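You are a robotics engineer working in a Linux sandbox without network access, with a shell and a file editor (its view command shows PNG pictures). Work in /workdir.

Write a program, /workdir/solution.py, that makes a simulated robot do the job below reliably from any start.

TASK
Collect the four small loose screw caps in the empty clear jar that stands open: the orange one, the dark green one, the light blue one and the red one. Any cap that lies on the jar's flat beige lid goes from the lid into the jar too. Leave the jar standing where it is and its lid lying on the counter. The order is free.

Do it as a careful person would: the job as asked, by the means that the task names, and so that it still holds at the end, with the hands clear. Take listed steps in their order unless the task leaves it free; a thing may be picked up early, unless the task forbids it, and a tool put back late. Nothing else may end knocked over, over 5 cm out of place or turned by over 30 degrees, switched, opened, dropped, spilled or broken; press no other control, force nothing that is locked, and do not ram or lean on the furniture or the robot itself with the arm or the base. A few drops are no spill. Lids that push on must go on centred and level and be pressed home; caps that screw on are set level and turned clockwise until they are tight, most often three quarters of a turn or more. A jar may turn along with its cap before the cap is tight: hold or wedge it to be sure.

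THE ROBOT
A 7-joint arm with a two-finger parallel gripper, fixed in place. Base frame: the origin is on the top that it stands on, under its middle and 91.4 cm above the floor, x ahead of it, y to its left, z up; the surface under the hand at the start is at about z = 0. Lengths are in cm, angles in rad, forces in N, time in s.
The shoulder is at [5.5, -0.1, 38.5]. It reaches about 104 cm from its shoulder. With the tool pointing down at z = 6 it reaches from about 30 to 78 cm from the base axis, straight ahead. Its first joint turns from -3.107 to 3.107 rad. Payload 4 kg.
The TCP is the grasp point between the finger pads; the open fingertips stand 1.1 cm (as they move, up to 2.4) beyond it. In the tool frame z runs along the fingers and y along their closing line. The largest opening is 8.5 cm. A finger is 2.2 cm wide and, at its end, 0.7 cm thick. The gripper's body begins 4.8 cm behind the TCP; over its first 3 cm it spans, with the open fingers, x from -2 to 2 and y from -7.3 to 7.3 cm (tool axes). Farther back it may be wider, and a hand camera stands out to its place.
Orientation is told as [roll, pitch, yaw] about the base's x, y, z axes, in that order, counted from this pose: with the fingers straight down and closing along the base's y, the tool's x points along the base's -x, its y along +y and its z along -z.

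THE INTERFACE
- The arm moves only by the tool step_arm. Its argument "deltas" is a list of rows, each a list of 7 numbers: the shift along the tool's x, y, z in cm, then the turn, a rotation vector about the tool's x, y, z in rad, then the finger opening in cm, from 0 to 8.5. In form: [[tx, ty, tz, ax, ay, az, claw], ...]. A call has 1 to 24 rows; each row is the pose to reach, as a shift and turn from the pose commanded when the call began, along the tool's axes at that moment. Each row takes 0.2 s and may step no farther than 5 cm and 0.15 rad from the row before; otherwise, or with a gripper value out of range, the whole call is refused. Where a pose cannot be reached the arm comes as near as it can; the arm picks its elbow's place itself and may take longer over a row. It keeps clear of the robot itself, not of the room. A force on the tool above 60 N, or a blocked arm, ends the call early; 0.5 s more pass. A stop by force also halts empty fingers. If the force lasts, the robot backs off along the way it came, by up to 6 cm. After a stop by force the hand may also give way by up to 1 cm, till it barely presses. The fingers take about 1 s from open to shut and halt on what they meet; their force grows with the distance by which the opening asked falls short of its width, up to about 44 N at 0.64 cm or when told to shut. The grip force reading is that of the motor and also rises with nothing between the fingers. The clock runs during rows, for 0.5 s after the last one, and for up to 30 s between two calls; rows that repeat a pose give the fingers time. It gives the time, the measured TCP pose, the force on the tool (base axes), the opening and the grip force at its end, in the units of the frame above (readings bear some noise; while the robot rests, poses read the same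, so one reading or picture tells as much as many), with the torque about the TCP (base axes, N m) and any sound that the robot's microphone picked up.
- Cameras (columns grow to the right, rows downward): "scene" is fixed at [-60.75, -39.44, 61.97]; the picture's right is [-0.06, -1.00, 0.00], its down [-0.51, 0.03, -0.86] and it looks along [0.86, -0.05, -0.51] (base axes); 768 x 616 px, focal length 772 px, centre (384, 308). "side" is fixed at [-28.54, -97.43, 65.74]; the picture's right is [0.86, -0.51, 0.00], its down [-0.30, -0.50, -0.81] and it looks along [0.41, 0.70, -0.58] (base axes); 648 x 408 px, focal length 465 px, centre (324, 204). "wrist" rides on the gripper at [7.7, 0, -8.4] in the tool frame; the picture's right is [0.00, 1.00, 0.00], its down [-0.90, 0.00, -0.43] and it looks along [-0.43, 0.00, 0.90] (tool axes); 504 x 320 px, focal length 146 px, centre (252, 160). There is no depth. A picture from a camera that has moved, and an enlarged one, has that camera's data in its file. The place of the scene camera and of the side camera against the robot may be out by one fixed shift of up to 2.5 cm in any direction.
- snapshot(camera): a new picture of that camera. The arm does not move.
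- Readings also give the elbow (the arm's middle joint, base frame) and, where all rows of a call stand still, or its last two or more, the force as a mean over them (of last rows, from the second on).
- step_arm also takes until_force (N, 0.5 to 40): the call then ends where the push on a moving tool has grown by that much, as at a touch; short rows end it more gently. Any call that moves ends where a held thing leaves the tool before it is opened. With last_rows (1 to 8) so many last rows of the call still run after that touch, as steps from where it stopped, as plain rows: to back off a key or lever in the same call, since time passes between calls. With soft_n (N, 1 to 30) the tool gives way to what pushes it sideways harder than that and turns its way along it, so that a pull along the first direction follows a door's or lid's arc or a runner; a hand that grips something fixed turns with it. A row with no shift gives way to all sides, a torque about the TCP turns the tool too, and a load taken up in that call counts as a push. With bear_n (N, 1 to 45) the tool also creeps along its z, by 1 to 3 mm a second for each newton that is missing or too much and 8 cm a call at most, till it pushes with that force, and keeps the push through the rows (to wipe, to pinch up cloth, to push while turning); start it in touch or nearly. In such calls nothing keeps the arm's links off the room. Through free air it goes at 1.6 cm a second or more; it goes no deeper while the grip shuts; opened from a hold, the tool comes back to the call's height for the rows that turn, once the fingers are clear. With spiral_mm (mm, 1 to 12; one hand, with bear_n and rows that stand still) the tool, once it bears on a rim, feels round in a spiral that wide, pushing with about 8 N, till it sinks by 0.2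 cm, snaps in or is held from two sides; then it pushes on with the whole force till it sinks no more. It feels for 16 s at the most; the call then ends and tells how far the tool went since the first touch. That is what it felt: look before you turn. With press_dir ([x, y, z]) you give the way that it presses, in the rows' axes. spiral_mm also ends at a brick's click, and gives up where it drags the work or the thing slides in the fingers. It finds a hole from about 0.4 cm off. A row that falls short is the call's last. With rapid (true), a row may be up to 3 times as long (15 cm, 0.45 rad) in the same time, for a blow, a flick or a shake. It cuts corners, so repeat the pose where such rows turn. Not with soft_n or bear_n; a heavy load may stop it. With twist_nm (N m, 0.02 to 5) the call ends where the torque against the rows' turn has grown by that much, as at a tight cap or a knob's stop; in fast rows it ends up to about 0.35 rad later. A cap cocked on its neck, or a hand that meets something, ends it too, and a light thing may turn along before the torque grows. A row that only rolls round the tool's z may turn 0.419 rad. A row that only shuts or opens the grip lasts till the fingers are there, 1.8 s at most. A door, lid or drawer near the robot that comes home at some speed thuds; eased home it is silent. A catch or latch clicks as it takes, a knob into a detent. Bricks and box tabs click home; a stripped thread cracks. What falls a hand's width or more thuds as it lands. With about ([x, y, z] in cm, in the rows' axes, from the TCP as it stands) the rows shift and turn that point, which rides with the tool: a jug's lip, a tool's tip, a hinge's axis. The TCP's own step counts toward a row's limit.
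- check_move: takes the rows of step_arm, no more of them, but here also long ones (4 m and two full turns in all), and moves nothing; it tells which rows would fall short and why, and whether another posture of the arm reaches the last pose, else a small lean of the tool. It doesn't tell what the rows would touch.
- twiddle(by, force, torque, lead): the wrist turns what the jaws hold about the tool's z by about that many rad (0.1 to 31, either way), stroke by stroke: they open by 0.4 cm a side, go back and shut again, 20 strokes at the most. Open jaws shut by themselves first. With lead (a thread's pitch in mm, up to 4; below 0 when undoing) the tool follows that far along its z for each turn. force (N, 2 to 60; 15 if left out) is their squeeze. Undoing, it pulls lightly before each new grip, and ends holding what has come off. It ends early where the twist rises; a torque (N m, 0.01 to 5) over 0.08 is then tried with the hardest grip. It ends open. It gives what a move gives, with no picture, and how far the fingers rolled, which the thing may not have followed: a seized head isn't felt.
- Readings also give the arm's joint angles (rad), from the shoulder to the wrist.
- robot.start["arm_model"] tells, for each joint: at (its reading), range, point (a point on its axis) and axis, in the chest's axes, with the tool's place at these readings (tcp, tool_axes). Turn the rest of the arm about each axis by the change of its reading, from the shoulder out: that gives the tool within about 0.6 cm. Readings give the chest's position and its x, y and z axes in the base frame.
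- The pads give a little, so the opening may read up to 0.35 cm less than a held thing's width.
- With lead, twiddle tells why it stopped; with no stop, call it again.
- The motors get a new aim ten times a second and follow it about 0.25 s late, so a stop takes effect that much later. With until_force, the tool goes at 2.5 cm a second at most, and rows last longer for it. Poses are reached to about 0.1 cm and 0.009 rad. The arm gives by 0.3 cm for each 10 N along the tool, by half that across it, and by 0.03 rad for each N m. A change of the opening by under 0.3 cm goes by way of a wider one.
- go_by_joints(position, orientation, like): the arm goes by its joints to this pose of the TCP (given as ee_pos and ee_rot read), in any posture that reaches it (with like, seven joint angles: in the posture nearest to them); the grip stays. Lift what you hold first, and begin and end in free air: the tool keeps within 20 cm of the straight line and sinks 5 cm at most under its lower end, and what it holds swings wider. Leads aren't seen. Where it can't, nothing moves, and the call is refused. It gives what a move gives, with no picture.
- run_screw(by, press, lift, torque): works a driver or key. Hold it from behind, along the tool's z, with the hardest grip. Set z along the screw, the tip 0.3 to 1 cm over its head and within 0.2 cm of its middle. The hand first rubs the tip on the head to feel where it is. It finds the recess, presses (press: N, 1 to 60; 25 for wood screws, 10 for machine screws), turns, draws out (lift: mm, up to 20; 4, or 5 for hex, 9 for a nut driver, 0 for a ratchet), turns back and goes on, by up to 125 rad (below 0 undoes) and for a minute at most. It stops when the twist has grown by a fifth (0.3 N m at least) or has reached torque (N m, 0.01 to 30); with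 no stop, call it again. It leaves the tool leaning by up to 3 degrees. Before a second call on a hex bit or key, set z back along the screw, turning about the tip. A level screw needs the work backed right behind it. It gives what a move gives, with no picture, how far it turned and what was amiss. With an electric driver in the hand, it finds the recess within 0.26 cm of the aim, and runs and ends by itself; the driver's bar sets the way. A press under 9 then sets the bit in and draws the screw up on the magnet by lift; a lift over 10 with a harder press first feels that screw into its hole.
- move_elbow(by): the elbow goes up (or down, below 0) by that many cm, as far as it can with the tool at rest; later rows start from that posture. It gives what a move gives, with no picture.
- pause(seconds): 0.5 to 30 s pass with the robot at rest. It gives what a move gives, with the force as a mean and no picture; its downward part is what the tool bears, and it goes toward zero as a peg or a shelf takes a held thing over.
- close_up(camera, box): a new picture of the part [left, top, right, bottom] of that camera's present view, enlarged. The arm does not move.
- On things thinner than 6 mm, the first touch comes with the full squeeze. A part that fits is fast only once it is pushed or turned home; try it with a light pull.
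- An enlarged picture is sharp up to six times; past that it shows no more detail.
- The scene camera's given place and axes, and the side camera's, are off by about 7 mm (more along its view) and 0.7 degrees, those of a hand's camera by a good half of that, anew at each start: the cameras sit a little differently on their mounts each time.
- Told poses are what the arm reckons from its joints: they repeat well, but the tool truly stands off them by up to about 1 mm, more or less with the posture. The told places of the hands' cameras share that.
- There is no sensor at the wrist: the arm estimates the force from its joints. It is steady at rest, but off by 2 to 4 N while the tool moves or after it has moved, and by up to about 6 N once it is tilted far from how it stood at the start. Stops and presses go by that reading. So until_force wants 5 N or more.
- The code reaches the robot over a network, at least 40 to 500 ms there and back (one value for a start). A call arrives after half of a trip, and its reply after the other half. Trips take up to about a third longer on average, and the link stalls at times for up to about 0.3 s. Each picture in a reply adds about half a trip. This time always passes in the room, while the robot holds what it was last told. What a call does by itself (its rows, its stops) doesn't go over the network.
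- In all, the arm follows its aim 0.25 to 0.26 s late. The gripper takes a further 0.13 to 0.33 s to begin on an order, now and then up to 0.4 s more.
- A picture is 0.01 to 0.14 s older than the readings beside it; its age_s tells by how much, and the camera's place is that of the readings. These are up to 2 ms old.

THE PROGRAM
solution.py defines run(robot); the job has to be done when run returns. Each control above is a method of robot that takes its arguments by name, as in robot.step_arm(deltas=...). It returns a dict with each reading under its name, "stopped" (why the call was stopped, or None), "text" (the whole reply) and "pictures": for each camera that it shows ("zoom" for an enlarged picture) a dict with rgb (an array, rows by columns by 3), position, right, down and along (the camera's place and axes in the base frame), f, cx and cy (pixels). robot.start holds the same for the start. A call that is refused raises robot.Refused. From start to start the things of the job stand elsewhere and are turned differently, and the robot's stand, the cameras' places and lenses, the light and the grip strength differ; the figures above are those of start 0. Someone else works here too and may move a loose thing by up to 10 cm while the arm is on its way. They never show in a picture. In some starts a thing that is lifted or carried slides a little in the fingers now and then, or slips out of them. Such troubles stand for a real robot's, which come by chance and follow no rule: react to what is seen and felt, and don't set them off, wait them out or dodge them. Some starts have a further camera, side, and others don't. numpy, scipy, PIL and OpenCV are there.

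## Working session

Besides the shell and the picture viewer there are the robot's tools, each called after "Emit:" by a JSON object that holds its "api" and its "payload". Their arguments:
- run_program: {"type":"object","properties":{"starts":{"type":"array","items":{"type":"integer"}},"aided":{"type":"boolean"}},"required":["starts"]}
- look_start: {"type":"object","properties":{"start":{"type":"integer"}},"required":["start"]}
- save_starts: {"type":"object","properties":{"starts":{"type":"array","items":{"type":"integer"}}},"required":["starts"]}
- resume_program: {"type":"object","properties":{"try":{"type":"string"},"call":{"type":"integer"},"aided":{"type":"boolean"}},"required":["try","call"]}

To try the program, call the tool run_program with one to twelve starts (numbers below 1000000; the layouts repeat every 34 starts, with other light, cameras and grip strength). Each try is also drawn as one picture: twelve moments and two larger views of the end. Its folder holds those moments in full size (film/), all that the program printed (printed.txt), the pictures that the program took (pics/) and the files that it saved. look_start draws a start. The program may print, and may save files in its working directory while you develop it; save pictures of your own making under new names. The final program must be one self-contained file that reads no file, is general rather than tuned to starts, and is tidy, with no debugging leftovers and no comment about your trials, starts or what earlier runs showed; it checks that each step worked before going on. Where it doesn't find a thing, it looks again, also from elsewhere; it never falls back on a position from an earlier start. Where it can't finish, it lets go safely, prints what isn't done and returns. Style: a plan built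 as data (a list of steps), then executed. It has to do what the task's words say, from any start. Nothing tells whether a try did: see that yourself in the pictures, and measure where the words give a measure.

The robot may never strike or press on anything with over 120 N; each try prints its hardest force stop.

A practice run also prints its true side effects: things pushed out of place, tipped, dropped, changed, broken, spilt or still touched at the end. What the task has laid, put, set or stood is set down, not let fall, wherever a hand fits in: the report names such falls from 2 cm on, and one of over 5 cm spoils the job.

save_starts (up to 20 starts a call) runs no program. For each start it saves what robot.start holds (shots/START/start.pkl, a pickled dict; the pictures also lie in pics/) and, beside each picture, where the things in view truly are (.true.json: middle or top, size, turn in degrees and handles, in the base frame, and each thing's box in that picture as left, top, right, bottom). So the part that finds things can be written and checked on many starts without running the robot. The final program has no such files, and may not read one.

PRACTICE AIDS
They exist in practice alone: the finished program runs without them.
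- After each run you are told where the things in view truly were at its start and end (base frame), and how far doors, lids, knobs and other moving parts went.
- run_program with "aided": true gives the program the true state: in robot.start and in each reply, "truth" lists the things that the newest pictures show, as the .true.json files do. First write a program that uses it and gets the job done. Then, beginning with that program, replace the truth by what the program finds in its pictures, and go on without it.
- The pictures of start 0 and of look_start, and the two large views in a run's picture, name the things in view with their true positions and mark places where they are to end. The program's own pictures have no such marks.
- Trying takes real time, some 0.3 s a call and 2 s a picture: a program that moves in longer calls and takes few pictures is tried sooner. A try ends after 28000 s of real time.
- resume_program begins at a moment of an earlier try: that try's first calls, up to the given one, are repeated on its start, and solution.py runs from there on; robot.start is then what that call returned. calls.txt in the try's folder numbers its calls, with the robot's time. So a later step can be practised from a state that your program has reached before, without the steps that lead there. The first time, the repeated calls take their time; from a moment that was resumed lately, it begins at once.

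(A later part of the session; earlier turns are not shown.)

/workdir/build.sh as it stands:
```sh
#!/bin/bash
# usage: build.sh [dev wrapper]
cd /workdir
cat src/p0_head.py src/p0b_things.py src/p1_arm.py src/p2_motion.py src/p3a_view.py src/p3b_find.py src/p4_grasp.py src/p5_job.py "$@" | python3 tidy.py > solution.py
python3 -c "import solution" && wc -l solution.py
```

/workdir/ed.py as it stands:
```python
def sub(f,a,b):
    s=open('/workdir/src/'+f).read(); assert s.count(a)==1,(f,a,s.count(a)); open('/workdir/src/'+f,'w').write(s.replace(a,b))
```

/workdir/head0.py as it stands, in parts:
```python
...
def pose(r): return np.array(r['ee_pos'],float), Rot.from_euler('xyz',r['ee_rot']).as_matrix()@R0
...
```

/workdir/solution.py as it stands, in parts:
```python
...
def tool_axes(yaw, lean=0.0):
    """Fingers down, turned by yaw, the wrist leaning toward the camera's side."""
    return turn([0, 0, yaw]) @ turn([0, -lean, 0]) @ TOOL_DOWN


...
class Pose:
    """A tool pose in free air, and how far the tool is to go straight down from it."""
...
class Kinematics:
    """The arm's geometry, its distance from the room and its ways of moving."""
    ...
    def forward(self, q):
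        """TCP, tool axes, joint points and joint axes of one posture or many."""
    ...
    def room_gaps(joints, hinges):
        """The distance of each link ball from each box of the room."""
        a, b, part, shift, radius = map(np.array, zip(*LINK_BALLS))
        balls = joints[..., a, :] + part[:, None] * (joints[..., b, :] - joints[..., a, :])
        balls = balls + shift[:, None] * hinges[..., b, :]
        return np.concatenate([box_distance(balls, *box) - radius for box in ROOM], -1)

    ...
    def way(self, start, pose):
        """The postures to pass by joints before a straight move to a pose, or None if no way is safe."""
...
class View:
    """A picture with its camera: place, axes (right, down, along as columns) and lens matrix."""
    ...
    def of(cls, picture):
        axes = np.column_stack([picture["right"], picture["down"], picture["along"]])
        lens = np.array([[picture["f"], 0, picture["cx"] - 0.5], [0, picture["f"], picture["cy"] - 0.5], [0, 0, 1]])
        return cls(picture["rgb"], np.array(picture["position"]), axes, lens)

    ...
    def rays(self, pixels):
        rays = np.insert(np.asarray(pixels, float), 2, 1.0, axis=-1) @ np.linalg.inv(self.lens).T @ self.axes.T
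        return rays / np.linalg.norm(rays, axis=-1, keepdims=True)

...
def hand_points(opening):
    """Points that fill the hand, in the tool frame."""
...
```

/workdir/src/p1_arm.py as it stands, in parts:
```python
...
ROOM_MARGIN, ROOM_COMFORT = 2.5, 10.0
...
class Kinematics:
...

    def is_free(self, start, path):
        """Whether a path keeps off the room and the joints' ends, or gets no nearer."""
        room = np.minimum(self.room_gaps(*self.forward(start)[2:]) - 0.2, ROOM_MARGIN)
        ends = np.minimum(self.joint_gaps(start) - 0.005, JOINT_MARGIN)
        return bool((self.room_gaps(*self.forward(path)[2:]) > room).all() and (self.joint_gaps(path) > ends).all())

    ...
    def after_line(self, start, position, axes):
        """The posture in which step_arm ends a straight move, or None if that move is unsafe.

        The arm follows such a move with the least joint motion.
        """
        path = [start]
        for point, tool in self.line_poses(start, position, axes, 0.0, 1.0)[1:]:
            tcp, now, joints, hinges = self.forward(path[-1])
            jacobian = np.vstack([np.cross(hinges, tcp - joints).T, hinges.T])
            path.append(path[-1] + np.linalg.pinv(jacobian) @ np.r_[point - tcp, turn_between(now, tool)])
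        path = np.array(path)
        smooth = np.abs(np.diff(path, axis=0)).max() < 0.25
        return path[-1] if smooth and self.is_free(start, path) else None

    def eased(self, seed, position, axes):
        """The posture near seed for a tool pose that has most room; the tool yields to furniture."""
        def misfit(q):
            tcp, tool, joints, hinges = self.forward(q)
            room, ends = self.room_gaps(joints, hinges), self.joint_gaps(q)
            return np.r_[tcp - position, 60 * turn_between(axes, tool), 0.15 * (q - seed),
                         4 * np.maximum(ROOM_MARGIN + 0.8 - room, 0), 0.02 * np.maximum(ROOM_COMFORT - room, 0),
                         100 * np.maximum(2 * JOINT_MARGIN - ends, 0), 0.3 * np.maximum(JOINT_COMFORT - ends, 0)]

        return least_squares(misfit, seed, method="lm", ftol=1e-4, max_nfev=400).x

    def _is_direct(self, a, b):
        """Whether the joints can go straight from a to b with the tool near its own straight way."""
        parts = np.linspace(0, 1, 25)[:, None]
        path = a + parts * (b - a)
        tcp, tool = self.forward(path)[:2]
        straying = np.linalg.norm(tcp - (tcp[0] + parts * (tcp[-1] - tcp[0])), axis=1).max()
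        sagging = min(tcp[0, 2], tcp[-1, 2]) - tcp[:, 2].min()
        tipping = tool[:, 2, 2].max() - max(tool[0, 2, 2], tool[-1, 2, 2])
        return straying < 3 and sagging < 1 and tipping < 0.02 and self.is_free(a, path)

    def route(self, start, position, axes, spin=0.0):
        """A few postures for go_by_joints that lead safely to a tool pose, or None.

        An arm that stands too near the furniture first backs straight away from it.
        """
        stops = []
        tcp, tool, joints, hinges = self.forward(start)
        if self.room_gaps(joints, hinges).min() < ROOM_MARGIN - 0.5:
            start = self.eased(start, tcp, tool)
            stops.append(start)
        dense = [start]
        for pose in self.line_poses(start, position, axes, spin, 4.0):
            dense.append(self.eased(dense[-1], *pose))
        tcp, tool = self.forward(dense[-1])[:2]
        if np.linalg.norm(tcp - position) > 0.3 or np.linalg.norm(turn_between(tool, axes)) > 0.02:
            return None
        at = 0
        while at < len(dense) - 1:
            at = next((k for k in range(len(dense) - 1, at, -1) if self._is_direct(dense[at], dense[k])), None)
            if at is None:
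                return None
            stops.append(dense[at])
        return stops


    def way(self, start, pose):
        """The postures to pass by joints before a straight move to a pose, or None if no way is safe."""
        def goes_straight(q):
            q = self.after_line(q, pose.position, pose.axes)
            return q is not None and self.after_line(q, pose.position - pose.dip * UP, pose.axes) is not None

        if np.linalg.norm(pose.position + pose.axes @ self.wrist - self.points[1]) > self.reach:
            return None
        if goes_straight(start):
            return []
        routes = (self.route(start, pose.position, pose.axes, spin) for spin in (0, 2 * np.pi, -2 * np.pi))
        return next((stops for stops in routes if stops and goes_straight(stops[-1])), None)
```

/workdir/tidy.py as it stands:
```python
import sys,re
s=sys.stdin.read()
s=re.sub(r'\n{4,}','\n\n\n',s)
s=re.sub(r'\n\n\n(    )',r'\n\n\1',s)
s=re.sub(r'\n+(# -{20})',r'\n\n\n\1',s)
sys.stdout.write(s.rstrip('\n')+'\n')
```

Emit:
{"api": "save_starts", "payload": {"starts": [1060,1061,1062,1063,1064,1065,1066,1067,1068,1069,1070,1071,1072,1073,1074,1075,1076,1077,1078,1079]}}

```text
shots/1060: start.pkl, pics/000_scene.true.json, pics/000_wrist.true.json, pics/000_side.true.json
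shots/1061: start.pkl, pics/000_scene.true.json, pics/000_wrist.true.json, pics/000_side.true.json
shots/1062: start.pkl, pics/000_scene.true.json, pics/000_wrist.true.json, pics/000_side.true.json
shots/1063: start.pkl, pics/000_scene.true.json, pics/000_wrist.true.json, pics/000_side.true.json
shots/1064: start.pkl, pics/000_scene.true.json, pics/000_wrist.true.json, pics/000_side.true.json
shots/1065: start.pkl, pics/000_scene.true.json, pics/000_wrist.true.json, pics/000_side.true.json
shots/1066: start.pkl, pics/000_scene.true.json, pics/000_wrist.true.json, pics/000_side.true.json
shots/1067: start.pkl, pics/000_scene.true.json, pics/000_wrist.true.json, pics/000_side.true.json
shots/1068: start.pkl, pics/000_scene.true.json, pics/000_wrist.true.json, pics/000_side.true.json
shots/1069: start.pkl, pics/000_scene.true.json, pics/000_wrist.true.json, pics/000_side.true.json
shots/1070: start.pkl, pics/000_scene.true.json, pics/000_wrist.true.json, pics/000_side.true.json
shots/1071: start.pkl, pics/000_scene.true.json, pics/000_wrist.true.json, pics/000_side.true.json
shots/1072: start.pkl, pics/000_scene.true.json, pics/000_wrist.true.json, pics/000_side.true.json
shots/1073: start.pkl, pics/000_scene.true.json, pics/000_wrist.true.json, pics/000_side.true.json
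shots/1074: start.pkl, pics/000_scene.true.json, pics/000_wrist.true.json, pics/000_side.true.json
shots/1075: start.pkl, pics/000_scene.true.json, pics/000_wrist.true.json, pics/000_side.true.json
shots/1076: start.pkl, pics/000_scene.true.json, pics/000_wrist.true.json, pics/000_side.true.json
shots/1077: start.pkl, pics/000_scene.true.json, pics/000_wrist.true.json, pics/000_side.true.json
shots/1078: start.pkl, pics/000_scene.true.json, pics/000_wrist.true.json, pics/000_side.true.json
shots/1079: start.pkl, pics/000_scene.true.json, pics/000_wrist.true.json, pics/000_side.true.json
```

Emit:
{"api": "save_starts", "payload": {"starts": [1080,1081,1082,1083,1084,1085,1086,1087,1088,1089,1090,1091,1092,1093,1094,1095,1096,1097,1098,1099]}}

```text
shots/1080: start.pkl, pics/000_scene.true.json, pics/000_wrist.true.json, pics/000_side.true.json
shots/1081: start.pkl, pics/000_scene.true.json, pics/000_wrist.true.json, pics/000_side.true.json
shots/1082: start.pkl, pics/000_scene.true.json, pics/000_wrist.true.json, pics/000_side.true.json
shots/1083: start.pkl, pics/000_scene.true.json, pics/000_wrist.true.json, pics/000_side.true.json
shots/1084: start.pkl, pics/000_scene.true.json, pics/000_wrist.true.json, pics/000_side.true.json
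shots/1085: start.pkl, pics/000_scene.true.json, pics/000_wrist.true.json, pics/000_side.true.json
shots/1086: start.pkl, pics/000_scene.true.json, pics/000_wrist.true.json, pics/000_side.true.json
shots/1087: start.pkl, pics/000_scene.true.json, pics/000_wrist.true.json, pics/000_side.true.json
shots/1088: start.pkl, pics/000_scene.true.json, pics/000_wrist.true.json, pics/000_side.true.json
shots/1089: start.pkl, pics/000_scene.true.json, pics/000_wrist.true.json, pics/000_side.true.json
shots/1090: start.pkl, pics/000_scene.true.json, pics/000_wrist.true.json, pics/000_side.true.json
shots/1091: start.pkl, pics/000_scene.true.json, pics/000_wrist.true.json, pics/000_side.true.json
shots/1092: start.pkl, pics/000_scene.true.json, pics/000_wrist.true.json, pics/000_side.true.json
shots/1093: start.pkl, pics/000_scene.true.json, pics/000_wrist.true.json, pics/000_side.true.json
shots/1094: start.pkl, pics/000_scene.true.json, pics/000_wrist.true.json, pics/000_side.true.json
shots/1095: start.pkl, pics/000_scene.true.json, pics/000_wrist.true.json, pics/000_side.true.json
shots/1096: start.pkl, pics/000_scene.true.json, pics/000_wrist.true.json, pics/000_side.true.json
shots/1097: start.pkl, pics/000_scene.true.json, pics/000_wrist.true.json, pics/000_side.true.json
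shots/1098: start.pkl, pics/000_scene.true.json, pics/000_wrist.true.json, pics/000_side.true.json
shots/1099: start.pkl, pics/000_scene.true.json, pics/000_wrist.true.json, pics/000_side.true.json
```

```bash
cd /workdir; nproc; df -h . | tail -1; ls runs | tr '\n' ' ' | cut -c1-3000
```

```text
2
/dev/vda        252G  4.5G   77G   6% /
003_start0 004_start0 004_start1 004_start7 005_start0 005_start9 006_start9 007_start9 008_start0 008_start10 008_start2 008_start9 009_start11 009_start12 009_start13 009_start14 009_start16 009_start3 009_start39 009_start4 009_start5 009_start6 009_start7 009_start8 010_start100 010_start101 010_start102 010_start103 011_start200 011_start201 011_start202 011_start203 011_start204 011_start205 011_start206 011_start207 011_start208 011_start209 011_start210 011_start211 012_start212 012_start213 012_start214 012_start215 012_start216 012_start217 013_start218 013_start219 013_start220 013_start221 014_start222 014_start223 014_start224 014_start225 014_start226 014_start227 015_start222 015_start223 015_start224 015_start229 015_start230 015_start231 016_start300 016_start301 016_start302 016_start303 016_start304 016_start305 016_start306 016_start307 016_start308 016_start309 016_start310 016_start311 017_start312 017_start313 017_start314 017_start315 017_start316 017_start317 017_start318 017_start319 017_start320 017_start321 017_start322 017_start323 018_start324 018_start325 018_start326 018_start327 018_start328 018_start329 018_start330 018_start331 018_start332 018_start333 
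```

```bash
cd /workdir && cat > starts_db.py <<'E'
import pickle,glob,os,json,numpy as np
def build():
    db={}
    for f in glob.glob('shots/*/start.pkl'):
        i=int(f.split('/')[1]); s=pickle.load(open(f,'rb'))
        cams={k:{a:b for a,b in v.items() if a!='rgb'} for k,v in s['pictures'].items()}
        s={k:v for k,v in s.items() if k!='pictures'}; s['cams']=cams
        s['true']=[t for c in cams for t in json.load(open(f'shots/{i}/pics/000_{c}.true.json'))['things']]
        db[i]=s
    pickle.dump(db,open('starts.pkl','wb')); return db
def load(): return pickle.load(open('/workdir/starts.pkl','rb'))
if __name__=='__main__': print(len(build()))
E
python3 starts_db.py
cat > t_dist.py <<'E'
from solution import *
import starts_db,time
np.set_printoptions(precision=2,suppress=True,linewidth=200)
names=['CUP','WALL','APPL','STAND','MAST','COUNTER']
db=starts_db.load()
rows=[]
for i,s in sorted(db.items()):
    k=Kinematics(s); q=np.array(s['joint angles']); tcp,tool,J,H=k.forward(q); g=k.room_gaps(J,H)
    jar=[t['centre'] for t in s['true'] if t['name']=='clear jar'][0]
    t=time.time()
    w=k.way(q,Pose(np.array([0,jar[1]+16,32.]),tool_axes(0)))
    rows.append((g.min(),f"{i} L{i%34} jar{jar[1]:.0f} tcp {tcp} rot {np.array(s['ee_rot'])} el {J[3]} gap {g.min():.1f} {names[g.argmin()//7]} way {None if w is None else len(w)} {time.time()-t:.1f}s",w,tcp))
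rows.sort(key=lambda r:r[0])
for r in rows[:30]: print(r[1])
print('fail',[r[1] for r in rows if r[2] is None])
T=np.array([r[3] for r in rows]); print(T.min(0),T.max(0))
E
python3 t_dist.py
```

```text
141
1088 L0 jar-52 tcp [ 14.   -34.98  38.39] rot [0. 0. 0.] el [ 6.11 -6.42 80.07] gap -2.9 CUP way 0 0.0s
1007 L21 jar-52 tcp [ 13.54 -46.66  39.77] rot [0. 0. 0.] el [  7.46 -16.49  77.18] gap -2.5 CUP way 0 0.0s
11 L11 jar-47 tcp [ 13.22 -44.11  43.09] rot [0. 0. 0.] el [  8.13 -13.32  78.35] gap -2.2 CUP way 0 0.0s
1091 L3 jar-47 tcp [ 13.16 -35.16  40.88] rot [ 0.  0. -0.] el [ 7.11 -5.49 80.17] gap -2.1 CUP way 0 0.0s
1046 L26 jar-52 tcp [ 13.15 -44.08  40.46] rot [-0.  0.  0.] el [  7.17 -13.93  78.16] gap -2.1 CUP way 0 0.0s
1097 L9 jar-52 tcp [ 41.85 -41.26  35.  ] rot [ 0. -0.  0.] el [ 39.18 -10.12  62.33] gap -2.0 CUP way 3 0.2s
29 L29 jar-52 tcp [ 13.   -35.33  42.41] rot [0. 0. 0.] el [ 6.52 -5.29 80.22] gap -1.9 CUP way 0 0.0s
1017 L31 jar-52 tcp [ 30.05 -35.43  34.94] rot [-0.  0.  0.] el [39.6  -5.56 63.24] gap -1.9 CUP way 3 0.1s
1061 L7 jar-57 tcp [ 17.3  -33.43  34.95] rot [-0.  0.  0.] el [ -1.64 -11.51  78.25] gap -1.9 CUP way 0 0.0s
1071 L17 jar-52 tcp [ 40.21 -42.85  34.95] rot [-0.  0.  0.] el [ 38.67 -11.61  62.32] gap -1.9 CUP way 3 0.2s
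1020 L0 jar-52 tcp [ 16.62 -39.77  34.95] rot [-0.  0.  0.] el [  5.38 -13.15  78.46] gap -1.9 CUP way 0 0.0s
1023 L3 jar-47 tcp [ 16.11 -34.    34.93] rot [-0.  0.  0.] el [ 6.59 -7.5  79.9 ] gap -1.9 CUP way 0 0.0s
5 L5 jar-47 tcp [ 27.89 -45.42  34.93] rot [-0.  0.  0.] el [ 36.84 -15.42  62.65] gap -1.9 CUP way 3 0.2s
1070 L16 jar-47 tcp [ 15.51 -34.34  34.93] rot [0. 0. 0.] el [ 6.43 -7.65 79.86] gap -1.9 CUP way 0 0.0s
22 L22 jar-52 tcp [ 31.79 -32.01  34.92] rot [0. 0. 0.] el [40.14 -1.77 63.08] gap -1.9 CUP way 3 0.1s
1053 L33 jar-52 tcp [ 35.18 -36.36  34.92] rot [0. 0. 0.] el [40.02 -5.43 62.65] gap -1.9 CUP way 3 0.1s
1025 L5 jar-47 tcp [ 17.71 -33.2   34.92] rot [ 0.  0. -0.] el [-10.81 -35.83  52.81] gap -1.9 CUP way 3 0.6s
1073 L19 jar-52 tcp [ 27.31 -37.04  34.91] rot [-0.  0. -0.] el [ -0.55 -39.51  51.53] gap -1.9 CUP way 3 0.8s
1041 L21 jar-52 tcp [ 33.68 -42.93  34.91] rot [-0.  0.  0.] el [ 38.6  -12.04  62.23] gap -1.9 CUP way 3 0.1s
8 L8 jar-52 tcp [ 39.22 -42.24  34.91] rot [-0.  0.  0.] el [ 38.75 -10.89  62.58] gap -1.9 CUP way 3 0.2s
37 L3 jar-47 tcp [ 28.48 -39.74  34.91] rot [-0.  0.  0.] el [ 38.58 -10.06  63.16] gap -1.9 CUP way 3 0.1s
35 L1 jar-47 tcp [ 41.48 -40.67  34.9 ] rot [-0.  0.  0.] el [39.33 -9.46 62.41] gap -1.9 CUP way 3 0.2s
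32 L32 jar-52 tcp [ 31.95 -48.7   34.9 ] rot [-0. -0.  0.] el [ 35.67 -17.64  62.58] gap -1.9 CUP way 3 0.2s
39 L5 jar-47 tcp [ 17.77 -33.16  34.89] rot [ 0. -0.  0.] el [-10.8  -35.86  52.76] gap -1.8 CUP way 3 0.7s
13 L13 jar-52 tcp [ 18.13 -32.97  34.89] rot [-0.  0.  0.] el [-10.6  -35.61  53.6 ] gap -1.8 CUP way 3 0.7s
1060 L6 jar-52 tcp [ 30.43 -34.89  34.84] rot [0. 0. 0.] el [39.74 -4.98 63.18] gap -1.8 CUP way 3 0.2s
14 L14 jar-52 tcp [ 17.1  -33.5   34.89] rot [0. 0. 0.] el [ 4.49 -8.28 79.72] gap -1.8 CUP way 0 0.0s
1081 L27 jar-47 tcp [ 17.12 -43.38  34.84] rot [0. 0. 0.] el [  7.82 -15.71  77.46] gap -1.8 CUP way 0 0.0s
1015 L29 jar-52 tcp [ 38.23 -49.37  34.89] rot [0. 0. 0.] el [ 36.24 -18.42  61.26] gap -1.8 CUP way 3 0.2s
1050 L30 jar-52 tcp [ 28.39 -32.07  34.89] rot [0. 0. 0.] el [ -2.42 -34.94  60.42] gap -1.8 CUP way 3 0.8s
fail ['1066 L12 jar-57 tcp [ 43.21 -23.52  28.1 ] rot [ 0.  0. -0.] el [39.43  7.42 62.98] gap -1.7 CUP way None 0.8s', '1044 L24 jar-47 tcp [ 43.34 -23.37  28.09] rot [ 0.  0. -0.] el [39.42  7.55 62.96] gap -1.7 CUP way None 0.7s', '1008 L22 jar-52 tcp [ 43.29 -23.45  28.1 ] rot [ 0.  0. -0.] el [39.42  7.5  62.96] gap -1.7 CUP way None 0.8s', '1072 L18 jar-57 tcp [ 43.19 -23.52  28.1 ] rot [-0.  0. -0.] el [39.43  7.44 62.96] gap -1.7 CUP way None 0.8s', '1022 L2 jar-52 tcp [ 43.24 -23.51  28.08] rot [ 0.  0. -0.] el [39.45  7.44 62.96] gap -1.7 CUP way None 0.8s', '1085 L31 jar-52 tcp [ 43.17 -23.52  28.03] rot [ 0.    0.   -0.01] el [39.44  7.37 62.95] gap -1.7 CUP way None 0.8s', '1002 L16 jar-47 tcp [ 43.31 -23.33  28.07] rot [0. 0. 0.] el [39.41  7.56 62.95] gap -1.7 CUP way None 0.8s', '1089 L1 jar-47 tcp [ 43.34 -23.37  28.06] rot [ 0.  0. -0.] el [39.46  7.59 62.89] gap -1.6 CUP way None 0.8s', '1055 L1 jar-47 tcp [ 43.24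 -23.46  28.  ] rot [-0.  0. -0.] el [39.47  7.51 62.89] gap -1.6 CUP way None 0.7s', '333 L27 jar-47 tcp [ 43.31 -23.37  28.02] rot [0. 0. 0.] el [39.45  7.57 62.88] gap -1.6 CUP way None 0.7s']
[-30.76 -49.37  28.  ] [ 43.34 -23.33  47.9 ]
```

View /workdir/shots/333/pics/000_side.png

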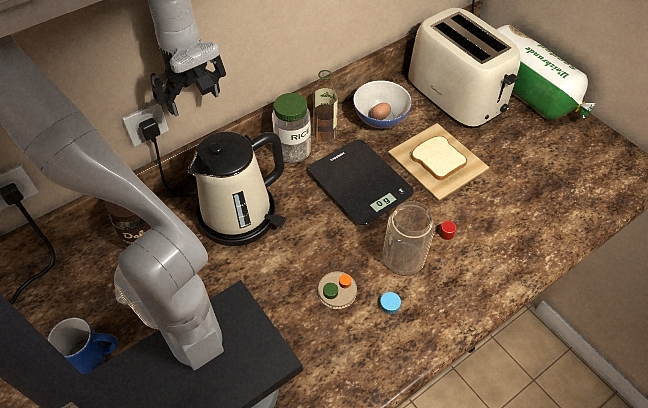

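View /workdir/shots/333/pics/000_scene.png

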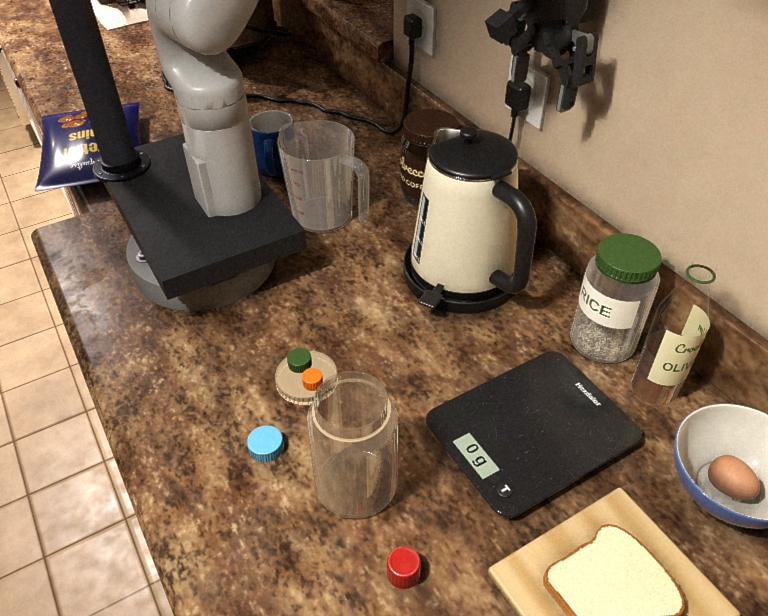

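```bash
cd /workdir && cat src/p1_arm.py | sed -n 1,30p; grep -n "margin\|MARGIN" src/*.py
```

```text
# ---------------------------------------------------------------- the arm

# The fixed work cell as boxes (low corner, high corner).
CUPBOARDS = ((17, -INF, 68.5), (INF, INF, INF))
BACK_WALL = ((49.5, -INF, -INF), (INF, INF, INF))
APPLIANCE_ROW = ((21, -INF, -INF), (INF, INF, 25))
STAND = ((-14, -14, -INF), (14, INF, 13))
MAST = ((-12, 10, -INF), (2, INF, INF))
COUNTER = ((-INF, -INF, -INF), (INF, INF, 17))
FURNITURE = (CUPBOARDS, BACK_WALL, APPLIANCE_ROW, STAND, MAST)
ROOM = FURNITURE + (COUNTER,)
WORKTOP = ((-25, -90, -INF), (21, -14, INF))  # the free part of the counter
WORKTOP_MIDDLE = np.mean(WORKTOP, 0)

# Balls that cover the arm: (from joint, to joint, part of the way, shift along the hinge, radius).
LINK_BALLS = ((1, 3, 0.75, 0, 6.0), (3, 3, 0, 2.5, 5.2), (3, 3, 0, -2.5, 5.2), (3, 5, 0.3, 0, 6.0),
              (3, 5, 0.65, 0, 5.0), (5, 5, 0, 1.5, 4.5), (5, 5, 0, -1.5, 4.5))
ROOM_MARGIN, ROOM_COMFORT = 2.5, 10.0
JOINT_MARGIN, JOINT_COMFORT = 0.06, 0.5


@dataclass
class Pose:
    """A tool pose in free air, and how far the tool is to go straight down from it."""
    position: np.ndarray
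    axes: np.ndarray
    dip: float = 0.0


src/p1_arm.py:19:ROOM_MARGIN, ROOM_COMFORT = 2.5, 10.0
src/p1_arm.py:20:JOINT_MARGIN, JOINT_COMFORT = 0.06, 0.5
src/p1_arm.py:77:        room = np.minimum(self.room_gaps(*self.forward(start)[2:]) - 0.2, ROOM_MARGIN)
src/p1_arm.py:78:        ends = np.minimum(self.joint_gaps(start) - 0.005, JOINT_MARGIN)
src/p1_arm.py:109:                         4 * np.maximum(ROOM_MARGIN + 0.8 - room, 0), 0.02 * np.maximum(ROOM_COMFORT - room, 0),
src/p1_arm.py:110:                         100 * np.maximum(2 * JOINT_MARGIN - ends, 0), 0.3 * np.maximum(JOINT_COMFORT - ends, 0)]
src/p1_arm.py:131:        if self.room_gaps(joints, hinges).min() < ROOM_MARGIN - 0.5:
```

```bash
cd /workdir && cp -r src src_v2 && python3 - <<'E'
from ed import sub
f='p1_arm.py'
sub(f,"ROOM_MARGIN, ROOM_COMFORT = 2.5, 10.0\n","ROOM_MARGIN, TIGHT_MARGIN, ROOM_COMFORT = 2.5, 0.5, 10.0\n")
sub(f,"def is_free(self, start, path):","def is_free(self, start, path, margin):")
sub(f,"- 0.2, ROOM_MARGIN)","- 0.2, margin)")
sub(f,"self.is_free(start, path) else None","self.is_free(start, path, ROOM_MARGIN) else None")
sub(f,"def eased(self, seed, position, axes):","def eased(self, seed, position, axes, margin):")
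sub(f,"np.maximum(ROOM_MARGIN + 0.8 - room, 0)","np.maximum(margin + 0.8 - room, 0)")
sub(f,"def _is_direct(self, a, b):","def _is_direct(self, a, b, margin):")
sub(f,"self.is_free(a, path)","self.is_free(a, path, margin)")
sub(f,"def route(self, start, position, axes, spin=0.0):","def route(self, start, position, axes, spin, margin):")
sub(f,"""        if self.room_gaps(joints, hinges).min() < ROOM_MARGIN - 0.5:
            start = self.eased(start, tcp, tool)
""","""        if self.room_gaps(joints, hinges).min() < margin - 0.5:
            start = self.eased(start, tcp, tool, margin)
""")
sub(f,"self.eased(dense[-1], *pose))","self.eased(dense[-1], *pose, margin))")
sub(f,"""            at = next((k for k in range(len(dense) - 1, at, -1) if self._is_direct(dense[at], dense[k])), None)
""","""            ahead = range(len(dense) - 1, at, -1)
            at = next((k for k in ahead if self._is_direct(dense[at], dense[k], margin)), None)
""")
sub(f,"""        routes = (self.route(start, pose.position, pose.axes, spin) for spin in (0, 2 * np.pi, -2 * np.pi))
""","""        routes = (self.route(start, pose.position, pose.axes, spin, margin)
                  for margin in (ROOM_MARGIN, TIGHT_MARGIN) for spin in (0, 2 * np.pi, -2 * np.pi))
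""")
E
./build.sh
cat > t_333b.py <<'E'
from solution import *
import solution,starts_db,sys
np.set_printoptions(precision=2,suppress=True,linewidth=200)
names=['CUP','WALL','APPL','STAND','MAST','COUNTER']
db=starts_db.load()
hand=hand_points(8.5)
for m in (0.5,0.8,1.0,1.2,1.5):
  print('margin',m)
  for i in (333,):
    s=db[i]; k=Kinematics(s); q=np.array(s['joint angles'])
    for y in (-31,-41):
        r=k.route(q,np.array([0,y,32.]),tool_axes(0),0,m)
        print(i,y,None if r is None else len(r))
        if r:
            for a,b in zip([q]+r,r):
                path=a+np.linspace(0,1,40)[:,None]*(b-a); tcp,tool,J,H=k.forward(path); g=k.room_gaps(J,H).reshape(40,6,7)
                P=tcp[:,None]+hand@tool.transpose(0,2,1)
                print('   ',b,tcp[-1],'el',J[-1,3],'min gaps',g.min((0,2))[:3],'end',g[-1].min(1)[:3],'hand xmax %.1f zmin %.1f'%(P[...,0].max(),P[...,2].min()))
E
python3 t_333b.py
```

```text
863 solution.py
margin 0.5
333 -31 3
    [ 0.26  1.04  1.7   1.78 -1.03  1.57 -1.58] [ 42.47 -23.37  28.01] el [41.64  8.05 59.39] min gaps [-1.59  0.2  23.16] end [ 1.78  1.25 23.16] hand xmax 49.3 zmin 26.8
    [-0.07  1.02  2.01  2.11 -0.88  1.62 -0.83] [ 21.14 -27.26  30.02] el [41.93 -3.82 60.1 ] min gaps [ 1.28  0.72 23.16] end [ 1.28  1.25 23.69] hand xmax 48.4 zmin 26.9
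    [-0.89  1.22  2.22  2.05 -0.92  1.92  0.04] [ -0. -31.  32.] el [ 29.67 -31.84  52.61] min gaps [ 1.28  1.25 18.07] end [ 6.31 13.88 18.07] hand xmax 27.1 zmin 28.9
333 -41 3
    [ 0.26  1.04  1.7   1.78 -1.03  1.57 -1.58] [ 42.47 -23.37  28.01] el [41.64  8.05 59.39] min gaps [-1.59  0.2  23.16] end [ 1.78  1.25 23.16] hand xmax 49.3 zmin 26.8
    [-0.06  1.02  1.88  1.97 -0.95  1.61 -1.01] [ 25.91 -30.43  29.61] el [41.97 -3.6  60.06] min gaps [ 1.21  0.7  23.16] end [ 1.21  1.12 23.66] hand xmax 48.4 zmin 26.9
    [-0.93  1.21  2.04  1.77 -1.1   1.92 -0.27] [ -0. -41.  32.] el [ 28.51 -32.65  52.67] min gaps [ 1.21  1.12 18.12] end [ 6.54 15.36 18.12] hand xmax 31.9 zmin 28.5
margin 0.8
333 -31 3
    [ 0.27  1.03  1.7   1.8  -1.02  1.57 -1.58] [ 42.24 -23.15  28.01] el [41.44  8.33 59.61] min gaps [-1.59  0.2  23.33] end [ 1.57  1.53 23.33] hand xmax 49.3 zmin 26.8
    [-0.    1.02  1.98  2.08 -0.9   1.62 -0.93] [ 24.05 -26.89  29.95] el [42.12 -1.49 60.06] min gaps [ 1.28  0.8  23.33] end [ 1.28  0.98 23.67] hand xmax 48.2 zmin 26.9
    [-0.89  1.22  2.22  2.05 -0.92  1.92  0.04] [ -0. -31.  32.] el [ 29.67 -31.84  52.61] min gaps [ 1.28  0.94 18.07] end [ 6.31 13.88 18.07] hand xmax 30.0 zmin 28.8
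333 -41 4
    [ 0.27  1.03  1.7   1.8  -1.02  1.57 -1.58] [ 42.24 -23.15  28.01] el [41.44  8.33 59.61] min gaps [-1.59  0.2  23.33] end [ 1.57  1.53 23.33] hand xmax 49.3 zmin 26.8
    [ 0.02  1.02  1.86  1.96 -0.96  1.6  -1.12] [ 28.98 -28.88  29.43] el [42.15 -0.48 60.05] min gaps [ 1.21  0.81 23.33] end [ 1.21  0.87 23.65] hand xmax 48.2 zmin 26.9
    [-0.84  1.22  2.06  1.83 -1.08  1.92 -0.3 ] [  3.25 -39.63  31.69] el [ 31.5  -30.5   52.37] min gaps [ 1.21  0.74 17.89] end [ 5.22 12.42 17.89] hand xmax 34.9 zmin 28.3
    [-0.93  1.21  2.04  1.77 -1.1   1.92 -0.27] [ -0. -41.  32.] el [ 28.51 -32.65  52.67] min gaps [ 5.22 12.42 17.89] end [ 6.54 15.36 18.12] hand xmax 9.2 zmin 30.6
margin 1.0
333 -31 None
333 -41 None
margin 1.2
333 -31 None
333 -41 None
margin 1.5
333 -31 None
333 -41 None
```

```bash
cd /workdir && python3 - <<'E'
import starts_db,json,numpy as np
db=starts_db.load()
seen=set()
for i,s in db.items():
    for t in s['true']:
        key=(t['name'],tuple(t.get('size',[])))
        c=t.get('centre') or t.get('top')
        if key not in seen and c and c[0]>25:
            seen.add(key); print(i,{k:v for k,v in t.items() if k in('name','centre','size','top')})
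E
python3 - <<'E'
from PIL import Image
a=Image.open('/workdir/shots/333/pics/000_scene.png').crop((380,0,640,170)).resize((1040,680),Image.LANCZOS)
b=Image.open('/workdir/shots/333/pics/000_side.png').crop((0,0,260,170)).resize((1040,680),Image.LANCZOS)
c=Image.new('RGB',(1040,1360)); c.paste(a,(0,0)); c.paste(b,(0,680)); c.save('/workdir/view/wall333.png')
E
```

```text
1039 {'name': 'kettle lid', 'centre': [33.0, -28.6, 21.5]}
1073 {'name': 'lid', 'centre': [41.5, -50.0, 15.4], 'size': [7.7, 7.6, 1.5]}
1073 {'name': 'kettle', 'centre': [33.0, -31.4, 11.4], 'size': [21.9, 15.6, 19.6]}
1073 {'name': 'kettle base plug', 'centre': [48.8, -19.0, 21.6], 'size': [3.6, 4.0, 4.3]}
1073 {'name': 'jar of rice', 'centre': [41.5, -50.0, 7.9], 'size': [9.0, 9.0, 15.8]}
1073 {'name': 'kettle base', 'centre': [33.0, -28.2, 1.2], 'size': [17.9, 17.9, 2.3]}
1073 {'name': 'oil bottle', 'centre': [41.9, -59.6, 10.9], 'size': [6.0, 6.0, 21.8]}
1073 {'name': 'lid', 'centre': [40.0, -8.0, 13.4], 'size': [8.9, 8.8, 1.5]}
1073 {'name': 'kettle base cord', 'centre': [46.4, -19.6, 6.8]}
1085 {'name': 'jar of ground coffee', 'centre': [40.0, -8.0, 6.9], 'size': [9.6, 9.6, 13.8]}
1085 {'name': 'multicooker plug', 'centre': [48.8, 10.0, 21.6], 'size': [3.2, 3.6, 4.3]}
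5 {'name': 'cereal bowl', 'centre': [37.0, -70.0, 3.4], 'size': [15.0, 14.8, 6.8]}
1015 {'name': 'egg', 'centre': [37.0, -75.0, 2.9], 'size': [5.6, 4.3, 4.2]}
```

View /workdir/view/wall333.png

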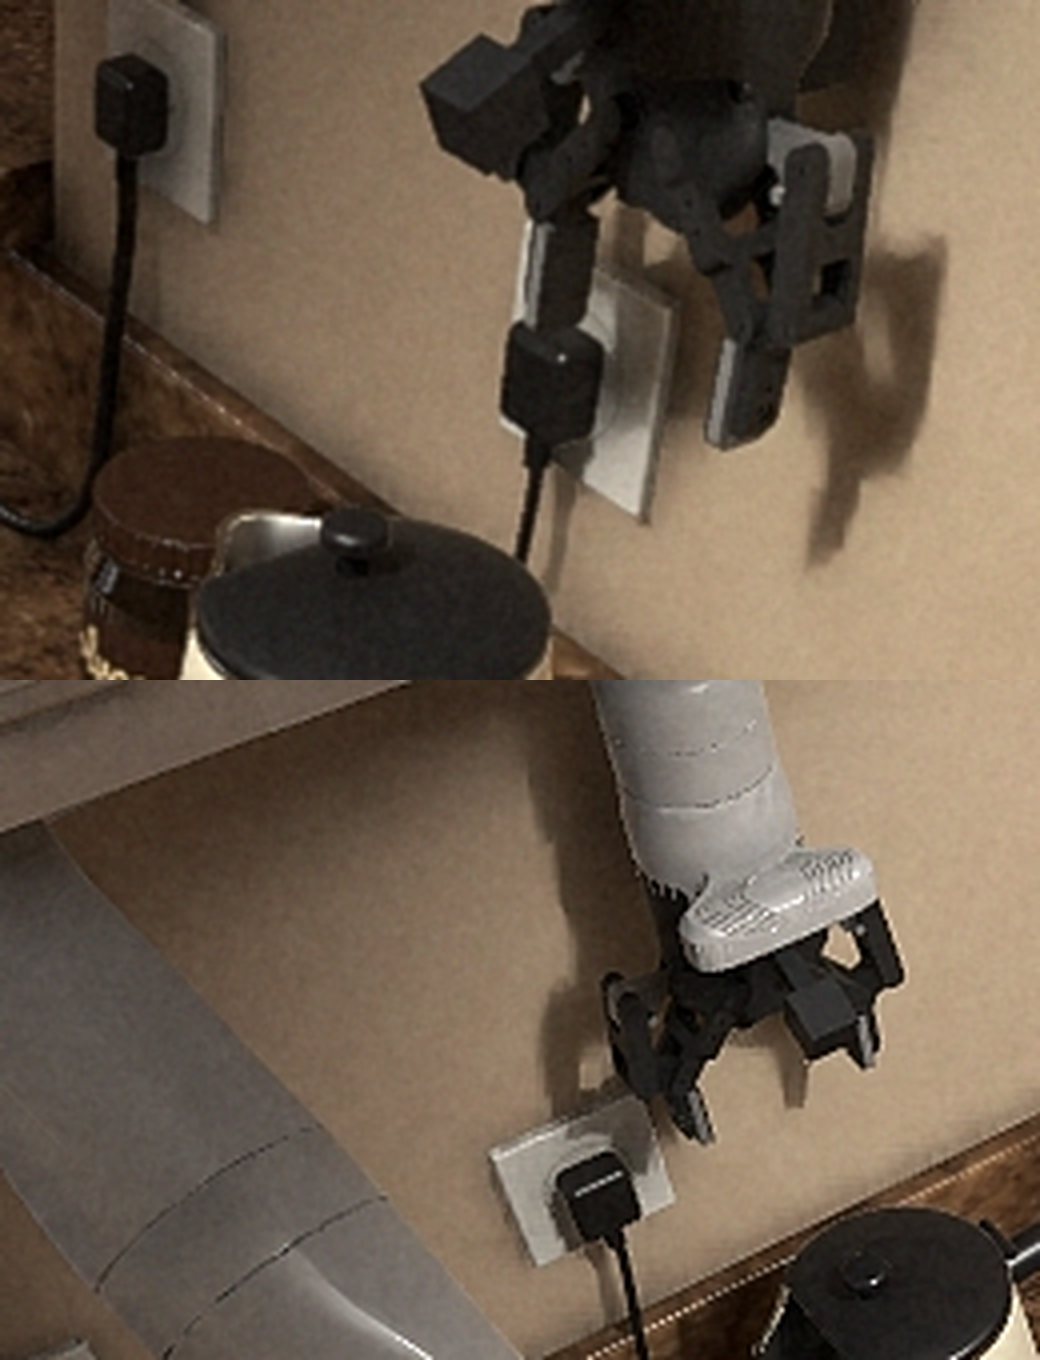

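```bash
cd /workdir && cat > t_wall.py <<'E'
from solution import *
import pickle
s=pickle.load(open('shots/333/start.pkl','rb'))
A,B=View.of(s['pictures']['scene']),View.of(s['pictures']['side'])
def tri(a,b):
    M=np.zeros((3,3)); v=np.zeros(3)
    for V,p in ((A,a),(B,b)):
        r=V.rays(np.array(p)-.5); W=np.eye(3)-np.outer(r,r); M+=W; v+=W@V.origin
    return np.linalg.solve(M,v).round(1)
print('plate corner',tri((541.25,130.5),(168.75,129.5)))
print('plug middle (true 48.8,-14,21.6)',tri((380+552/4,385/4),(597/4,(1197-680)/4)))
print('kettle knob',tri((380+357/4,530/4),(866/4,(1272-680)/4)))
E
python3 t_wall.py; python3 t_dist.py | tail -2
```

```text
plate corner [ 49.2 -17.4  18.3]
plug middle (true 48.8,-14,21.6) [ 47.4 -13.   22.5]
kettle knob [ 32.4 -21.1  24.9]
fail []
[-30.76 -49.37  28.  ] [ 43.34 -23.33  47.9 ]
```

Emit:
{"api": "save_starts", "payload": {"starts": [5003,7919,12347,20011,31337,44444,50021,65537,77777,88883,99991,104729,123457,150001,177777,199999,210011,234567,250007,271828]}}

```text
shots/5003: start.pkl, pics/000_scene.true.json, pics/000_wrist.true.json, pics/000_side.true.json
shots/7919: start.pkl, pics/000_scene.true.json, pics/000_wrist.true.json, pics/000_side.true.json
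shots/12347: start.pkl, pics/000_scene.true.json, pics/000_wrist.true.json, pics/000_side.true.json
shots/20011: start.pkl, pics/000_scene.true.json, pics/000_wrist.true.json, pics/000_side.true.json
shots/31337: start.pkl, pics/000_scene.true.json, pics/000_wrist.true.json, pics/000_side.true.json
shots/44444: start.pkl, pics/000_scene.true.json, pics/000_wrist.true.json, pics/000_side.true.json
shots/50021: start.pkl, pics/000_scene.true.json, pics/000_wrist.true.json, pics/000_side.true.json
shots/65537: start.pkl, pics/000_scene.true.json, pics/000_wrist.true.json, pics/000_side.true.json
shots/77777: start.pkl, pics/000_scene.true.json, pics/000_wrist.true.json, pics/000_side.true.json
shots/88883: start.pkl, pics/000_scene.true.json, pics/000_wrist.true.json, pics/000_side.true.json
shots/99991: start.pkl, pics/000_scene.true.json, pics/000_wrist.true.json, pics/000_side.true.json
shots/104729: start.pkl, pics/000_scene.true.json, pics/000_wrist.true.json, pics/000_side.true.json
shots/123457: start.pkl, pics/000_scene.true.json, pics/000_wrist.true.json, pics/000_side.true.json
shots/150001: start.pkl, pics/000_scene.true.json, pics/000_wrist.true.json, pics/000_side.true.json
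shots/177777: start.pkl, pics/000_scene.true.json, pics/000_wrist.true.json, pics/000_side.true.json
shots/199999: start.pkl, pics/000_scene.true.json, pics/000_wrist.true.json, pics/000_side.true.json
shots/210011: start.pkl, pics/000_scene.true.json, pics/000_wrist.true.json, pics/000_side.true.json
shots/234567: start.pkl, pics/000_scene.true.json, pics/000_wrist.true.json, pics/000_side.true.json
shots/250007: start.pkl, pics/000_scene.true.json, pics/000_wrist.true.json, pics/000_side.true.json
shots/271828: start.pkl, pics/000_scene.true.json, pics/000_wrist.true.json, pics/000_side.true.json
```

Emit:
{"api": "save_starts", "payload": {"starts": [300007,314159,333331,350003,377777,400009,414213,444449,450001,477777,500009,523456,555557,577215,600011,618033,650011,666667,693147,700001]}}

```text
shots/300007: start.pkl, pics/000_scene.true.json, pics/000_wrist.true.json, pics/000_side.true.json
shots/314159: start.pkl, pics/000_scene.true.json, pics/000_wrist.true.json, pics/000_side.true.json
shots/333331: start.pkl, pics/000_scene.true.json, pics/000_wrist.true.json, pics/000_side.true.json
shots/350003: start.pkl, pics/000_scene.true.json, pics/000_wrist.true.json, pics/000_side.true.json
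shots/377777: start.pkl, pics/000_scene.true.json, pics/000_wrist.true.json, pics/000_side.true.json
shots/400009: start.pkl, pics/000_scene.true.json, pics/000_wrist.true.json, pics/000_side.true.json
shots/414213: start.pkl, pics/000_scene.true.json, pics/000_wrist.true.json, pics/000_side.true.json
shots/444449: start.pkl, pics/000_scene.true.json, pics/000_wrist.true.json, pics/000_side.true.json
shots/450001: start.pkl, pics/000_scene.true.json, pics/000_wrist.true.json, pics/000_side.true.json
shots/477777: start.pkl, pics/000_scene.true.json, pics/000_wrist.true.json, pics/000_side.true.json
shots/500009: start.pkl, pics/000_scene.true.json, pics/000_wrist.true.json, pics/000_side.true.json
shots/523456: start.pkl, pics/000_scene.true.json, pics/000_wrist.true.json, pics/000_side.true.json
shots/555557: start.pkl, pics/000_scene.true.json, pics/000_wrist.true.json, pics/000_side.true.json
shots/577215: start.pkl, pics/000_scene.true.json, pics/000_wrist.true.json, pics/000_side.true.json
shots/600011: start.pkl, pics/000_scene.true.json, pics/000_wrist.true.json, pics/000_side.true.json
shots/618033: start.pkl, pics/000_scene.true.json, pics/000_wrist.true.json, pics/000_side.true.json
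shots/650011: start.pkl, pics/000_scene.true.json, pics/000_wrist.true.json, pics/000_side.true.json
shots/666667: start.pkl, pics/000_scene.true.json, pics/000_wrist.true.json, pics/000_side.true.json
shots/693147: start.pkl, pics/000_scene.true.json, pics/000_wrist.true.json, pics/000_side.true.json
shots/700001: start.pkl, pics/000_scene.true.json, pics/000_wrist.true.json, pics/000_side.true.json
```

Emit:
{"api": "save_starts", "payload": {"starts": [707106,733333,750019,777781,800011,823543,850009,866025,888887,900001,915965,933333,950009,966667,977777,987654,990001,995117,999331,999983]}}

```text
shots/707106: start.pkl, pics/000_scene.true.json, pics/000_wrist.true.json, pics/000_side.true.json
shots/733333: start.pkl, pics/000_scene.true.json, pics/000_wrist.true.json, pics/000_side.true.json
shots/750019: start.pkl, pics/000_scene.true.json, pics/000_wrist.true.json, pics/000_side.true.json
shots/777781: start.pkl, pics/000_scene.true.json, pics/000_wrist.true.json, pics/000_side.true.json
shots/800011: start.pkl, pics/000_scene.true.json, pics/000_wrist.true.json, pics/000_side.true.json
shots/823543: start.pkl, pics/000_scene.true.json, pics/000_wrist.true.json, pics/000_side.true.json
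shots/850009: start.pkl, pics/000_scene.true.json, pics/000_wrist.true.json, pics/000_side.true.json
shots/866025: start.pkl, pics/000_scene.true.json, pics/000_wrist.true.json, pics/000_side.true.json
shots/888887: start.pkl, pics/000_scene.true.json, pics/000_wrist.true.json, pics/000_side.true.json
shots/900001: start.pkl, pics/000_scene.true.json, pics/000_wrist.true.json, pics/000_side.true.json
shots/915965: start.pkl, pics/000_scene.true.json, pics/000_wrist.true.json, pics/000_side.true.json
shots/933333: start.pkl, pics/000_scene.true.json, pics/000_wrist.true.json, pics/000_side.true.json
shots/950009: start.pkl, pics/000_scene.true.json, pics/000_wrist.true.json, pics/000_side.true.json
shots/966667: start.pkl, pics/000_scene.true.json, pics/000_wrist.true.json, pics/000_side.true.json
shots/977777: start.pkl, pics/000_scene.true.json, pics/000_wrist.true.json, pics/000_side.true.json
shots/987654: start.pkl, pics/000_scene.true.json, pics/000_wrist.true.json, pics/000_side.true.json
shots/990001: start.pkl, pics/000_scene.true.json, pics/000_wrist.true.json, pics/000_side.true.json
shots/995117: start.pkl, pics/000_scene.true.json, pics/000_wrist.true.json, pics/000_side.true.json
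shots/999331: start.pkl, pics/000_scene.true.json, pics/000_wrist.true.json, pics/000_side.true.json
shots/999983: start.pkl, pics/000_scene.true.json, pics/000_wrist.true.json, pics/000_side.true.json
```

Emit:
{"api": "save_starts", "payload": {"starts": [900100,900101,900102,900103,900104,900105,900106,900107,900108,900109,900110,900111,900112,900113,900114,900115,900116,900117,900118,900119]}}

```text
shots/900100: start.pkl, pics/000_scene.true.json, pics/000_wrist.true.json, pics/000_side.true.json
shots/900101: start.pkl, pics/000_scene.true.json, pics/000_wrist.true.json, pics/000_side.true.json
shots/900102: start.pkl, pics/000_scene.true.json, pics/000_wrist.true.json, pics/000_side.true.json
shots/900103: start.pkl, pics/000_scene.true.json, pics/000_wrist.true.json, pics/000_side.true.json
shots/900104: start.pkl, pics/000_scene.true.json, pics/000_wrist.true.json, pics/000_side.true.json
shots/900105: start.pkl, pics/000_scene.true.json, pics/000_wrist.true.json, pics/000_side.true.json
shots/900106: start.pkl, pics/000_scene.true.json, pics/000_wrist.true.json, pics/000_side.true.json
shots/900107: start.pkl, pics/000_scene.true.json, pics/000_wrist.true.json, pics/000_side.true.json
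shots/900108: start.pkl, pics/000_scene.true.json, pics/000_wrist.true.json, pics/000_side.true.json
shots/900109: start.pkl, pics/000_scene.true.json, pics/000_wrist.true.json, pics/000_side.true.json
shots/900110: start.pkl, pics/000_scene.true.json, pics/000_wrist.true.json, pics/000_side.true.json
shots/900111: start.pkl, pics/000_scene.true.json, pics/000_wrist.true.json, pics/000_side.true.json
shots/900112: start.pkl, pics/000_scene.true.json, pics/000_wrist.true.json, pics/000_side.true.json
shots/900113: start.pkl, pics/000_scene.true.json, pics/000_wrist.true.json, pics/000_side.true.json
shots/900114: start.pkl, pics/000_scene.true.json, pics/000_wrist.true.json, pics/000_side.true.json
shots/900115: start.pkl, pics/000_scene.true.json, pics/000_wrist.true.json, pics/000_side.true.json
shots/900116: start.pkl, pics/000_scene.true.json, pics/000_wrist.true.json, pics/000_side.true.json
shots/900117: start.pkl, pics/000_scene.true.json, pics/000_wrist.true.json, pics/000_side.true.json
shots/900118: start.pkl, pics/000_scene.true.json, pics/000_wrist.true.json, pics/000_side.true.json
shots/900119: start.pkl, pics/000_scene.true.json, pics/000_wrist.true.json, pics/000_side.true.json
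```

Emit:
{"api": "save_starts", "payload": {"starts": [10000,10001,10002,10003,10004,10005,10006,10007,10008,10009,10010,10011,10012,10013,10014,10015,10016,10017,10018,10019]}}

```text
shots/10000: start.pkl, pics/000_scene.true.json, pics/000_wrist.true.json, pics/000_side.true.json
shots/10001: start.pkl, pics/000_scene.true.json, pics/000_wrist.true.json, pics/000_side.true.json
shots/10002: start.pkl, pics/000_scene.true.json, pics/000_wrist.true.json, pics/000_side.true.json
shots/10003: start.pkl, pics/000_scene.true.json, pics/000_wrist.true.json, pics/000_side.true.json
shots/10004: start.pkl, pics/000_scene.true.json, pics/000_wrist.true.json, pics/000_side.true.json
shots/10005: start.pkl, pics/000_scene.true.json, pics/000_wrist.true.json, pics/000_side.true.json
shots/10006: start.pkl, pics/000_scene.true.json, pics/000_wrist.true.json, pics/000_side.true.json
shots/10007: start.pkl, pics/000_scene.true.json, pics/000_wrist.true.json, pics/000_side.true.json
shots/10008: start.pkl, pics/000_scene.true.json, pics/000_wrist.true.json, pics/000_side.true.json
shots/10009: start.pkl, pics/000_scene.true.json, pics/000_wrist.true.json, pics/000_side.true.json
shots/10010: start.pkl, pics/000_scene.true.json, pics/000_wrist.true.json, pics/000_side.true.json
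shots/10011: start.pkl, pics/000_scene.true.json, pics/000_wrist.true.json, pics/000_side.true.json
shots/10012: start.pkl, pics/000_scene.true.json, pics/000_wrist.true.json, pics/000_side.true.json
shots/10013: start.pkl, pics/000_scene.true.json, pics/000_wrist.true.json, pics/000_side.true.json
shots/10014: start.pkl, pics/000_scene.true.json, pics/000_wrist.true.json, pics/000_side.true.json
shots/10015: start.pkl, pics/000_scene.true.json, pics/000_wrist.true.json, pics/000_side.true.json
shots/10016: start.pkl, pics/000_scene.true.json, pics/000_wrist.true.json, pics/000_side.true.json
shots/10017: start.pkl, pics/000_scene.true.json, pics/000_wrist.true.json, pics/000_side.true.json
shots/10018: start.pkl, pics/000_scene.true.json, pics/000_wrist.true.json, pics/000_side.true.json
shots/10019: start.pkl, pics/000_scene.true.json, pics/000_wrist.true.json, pics/000_side.true.json
```

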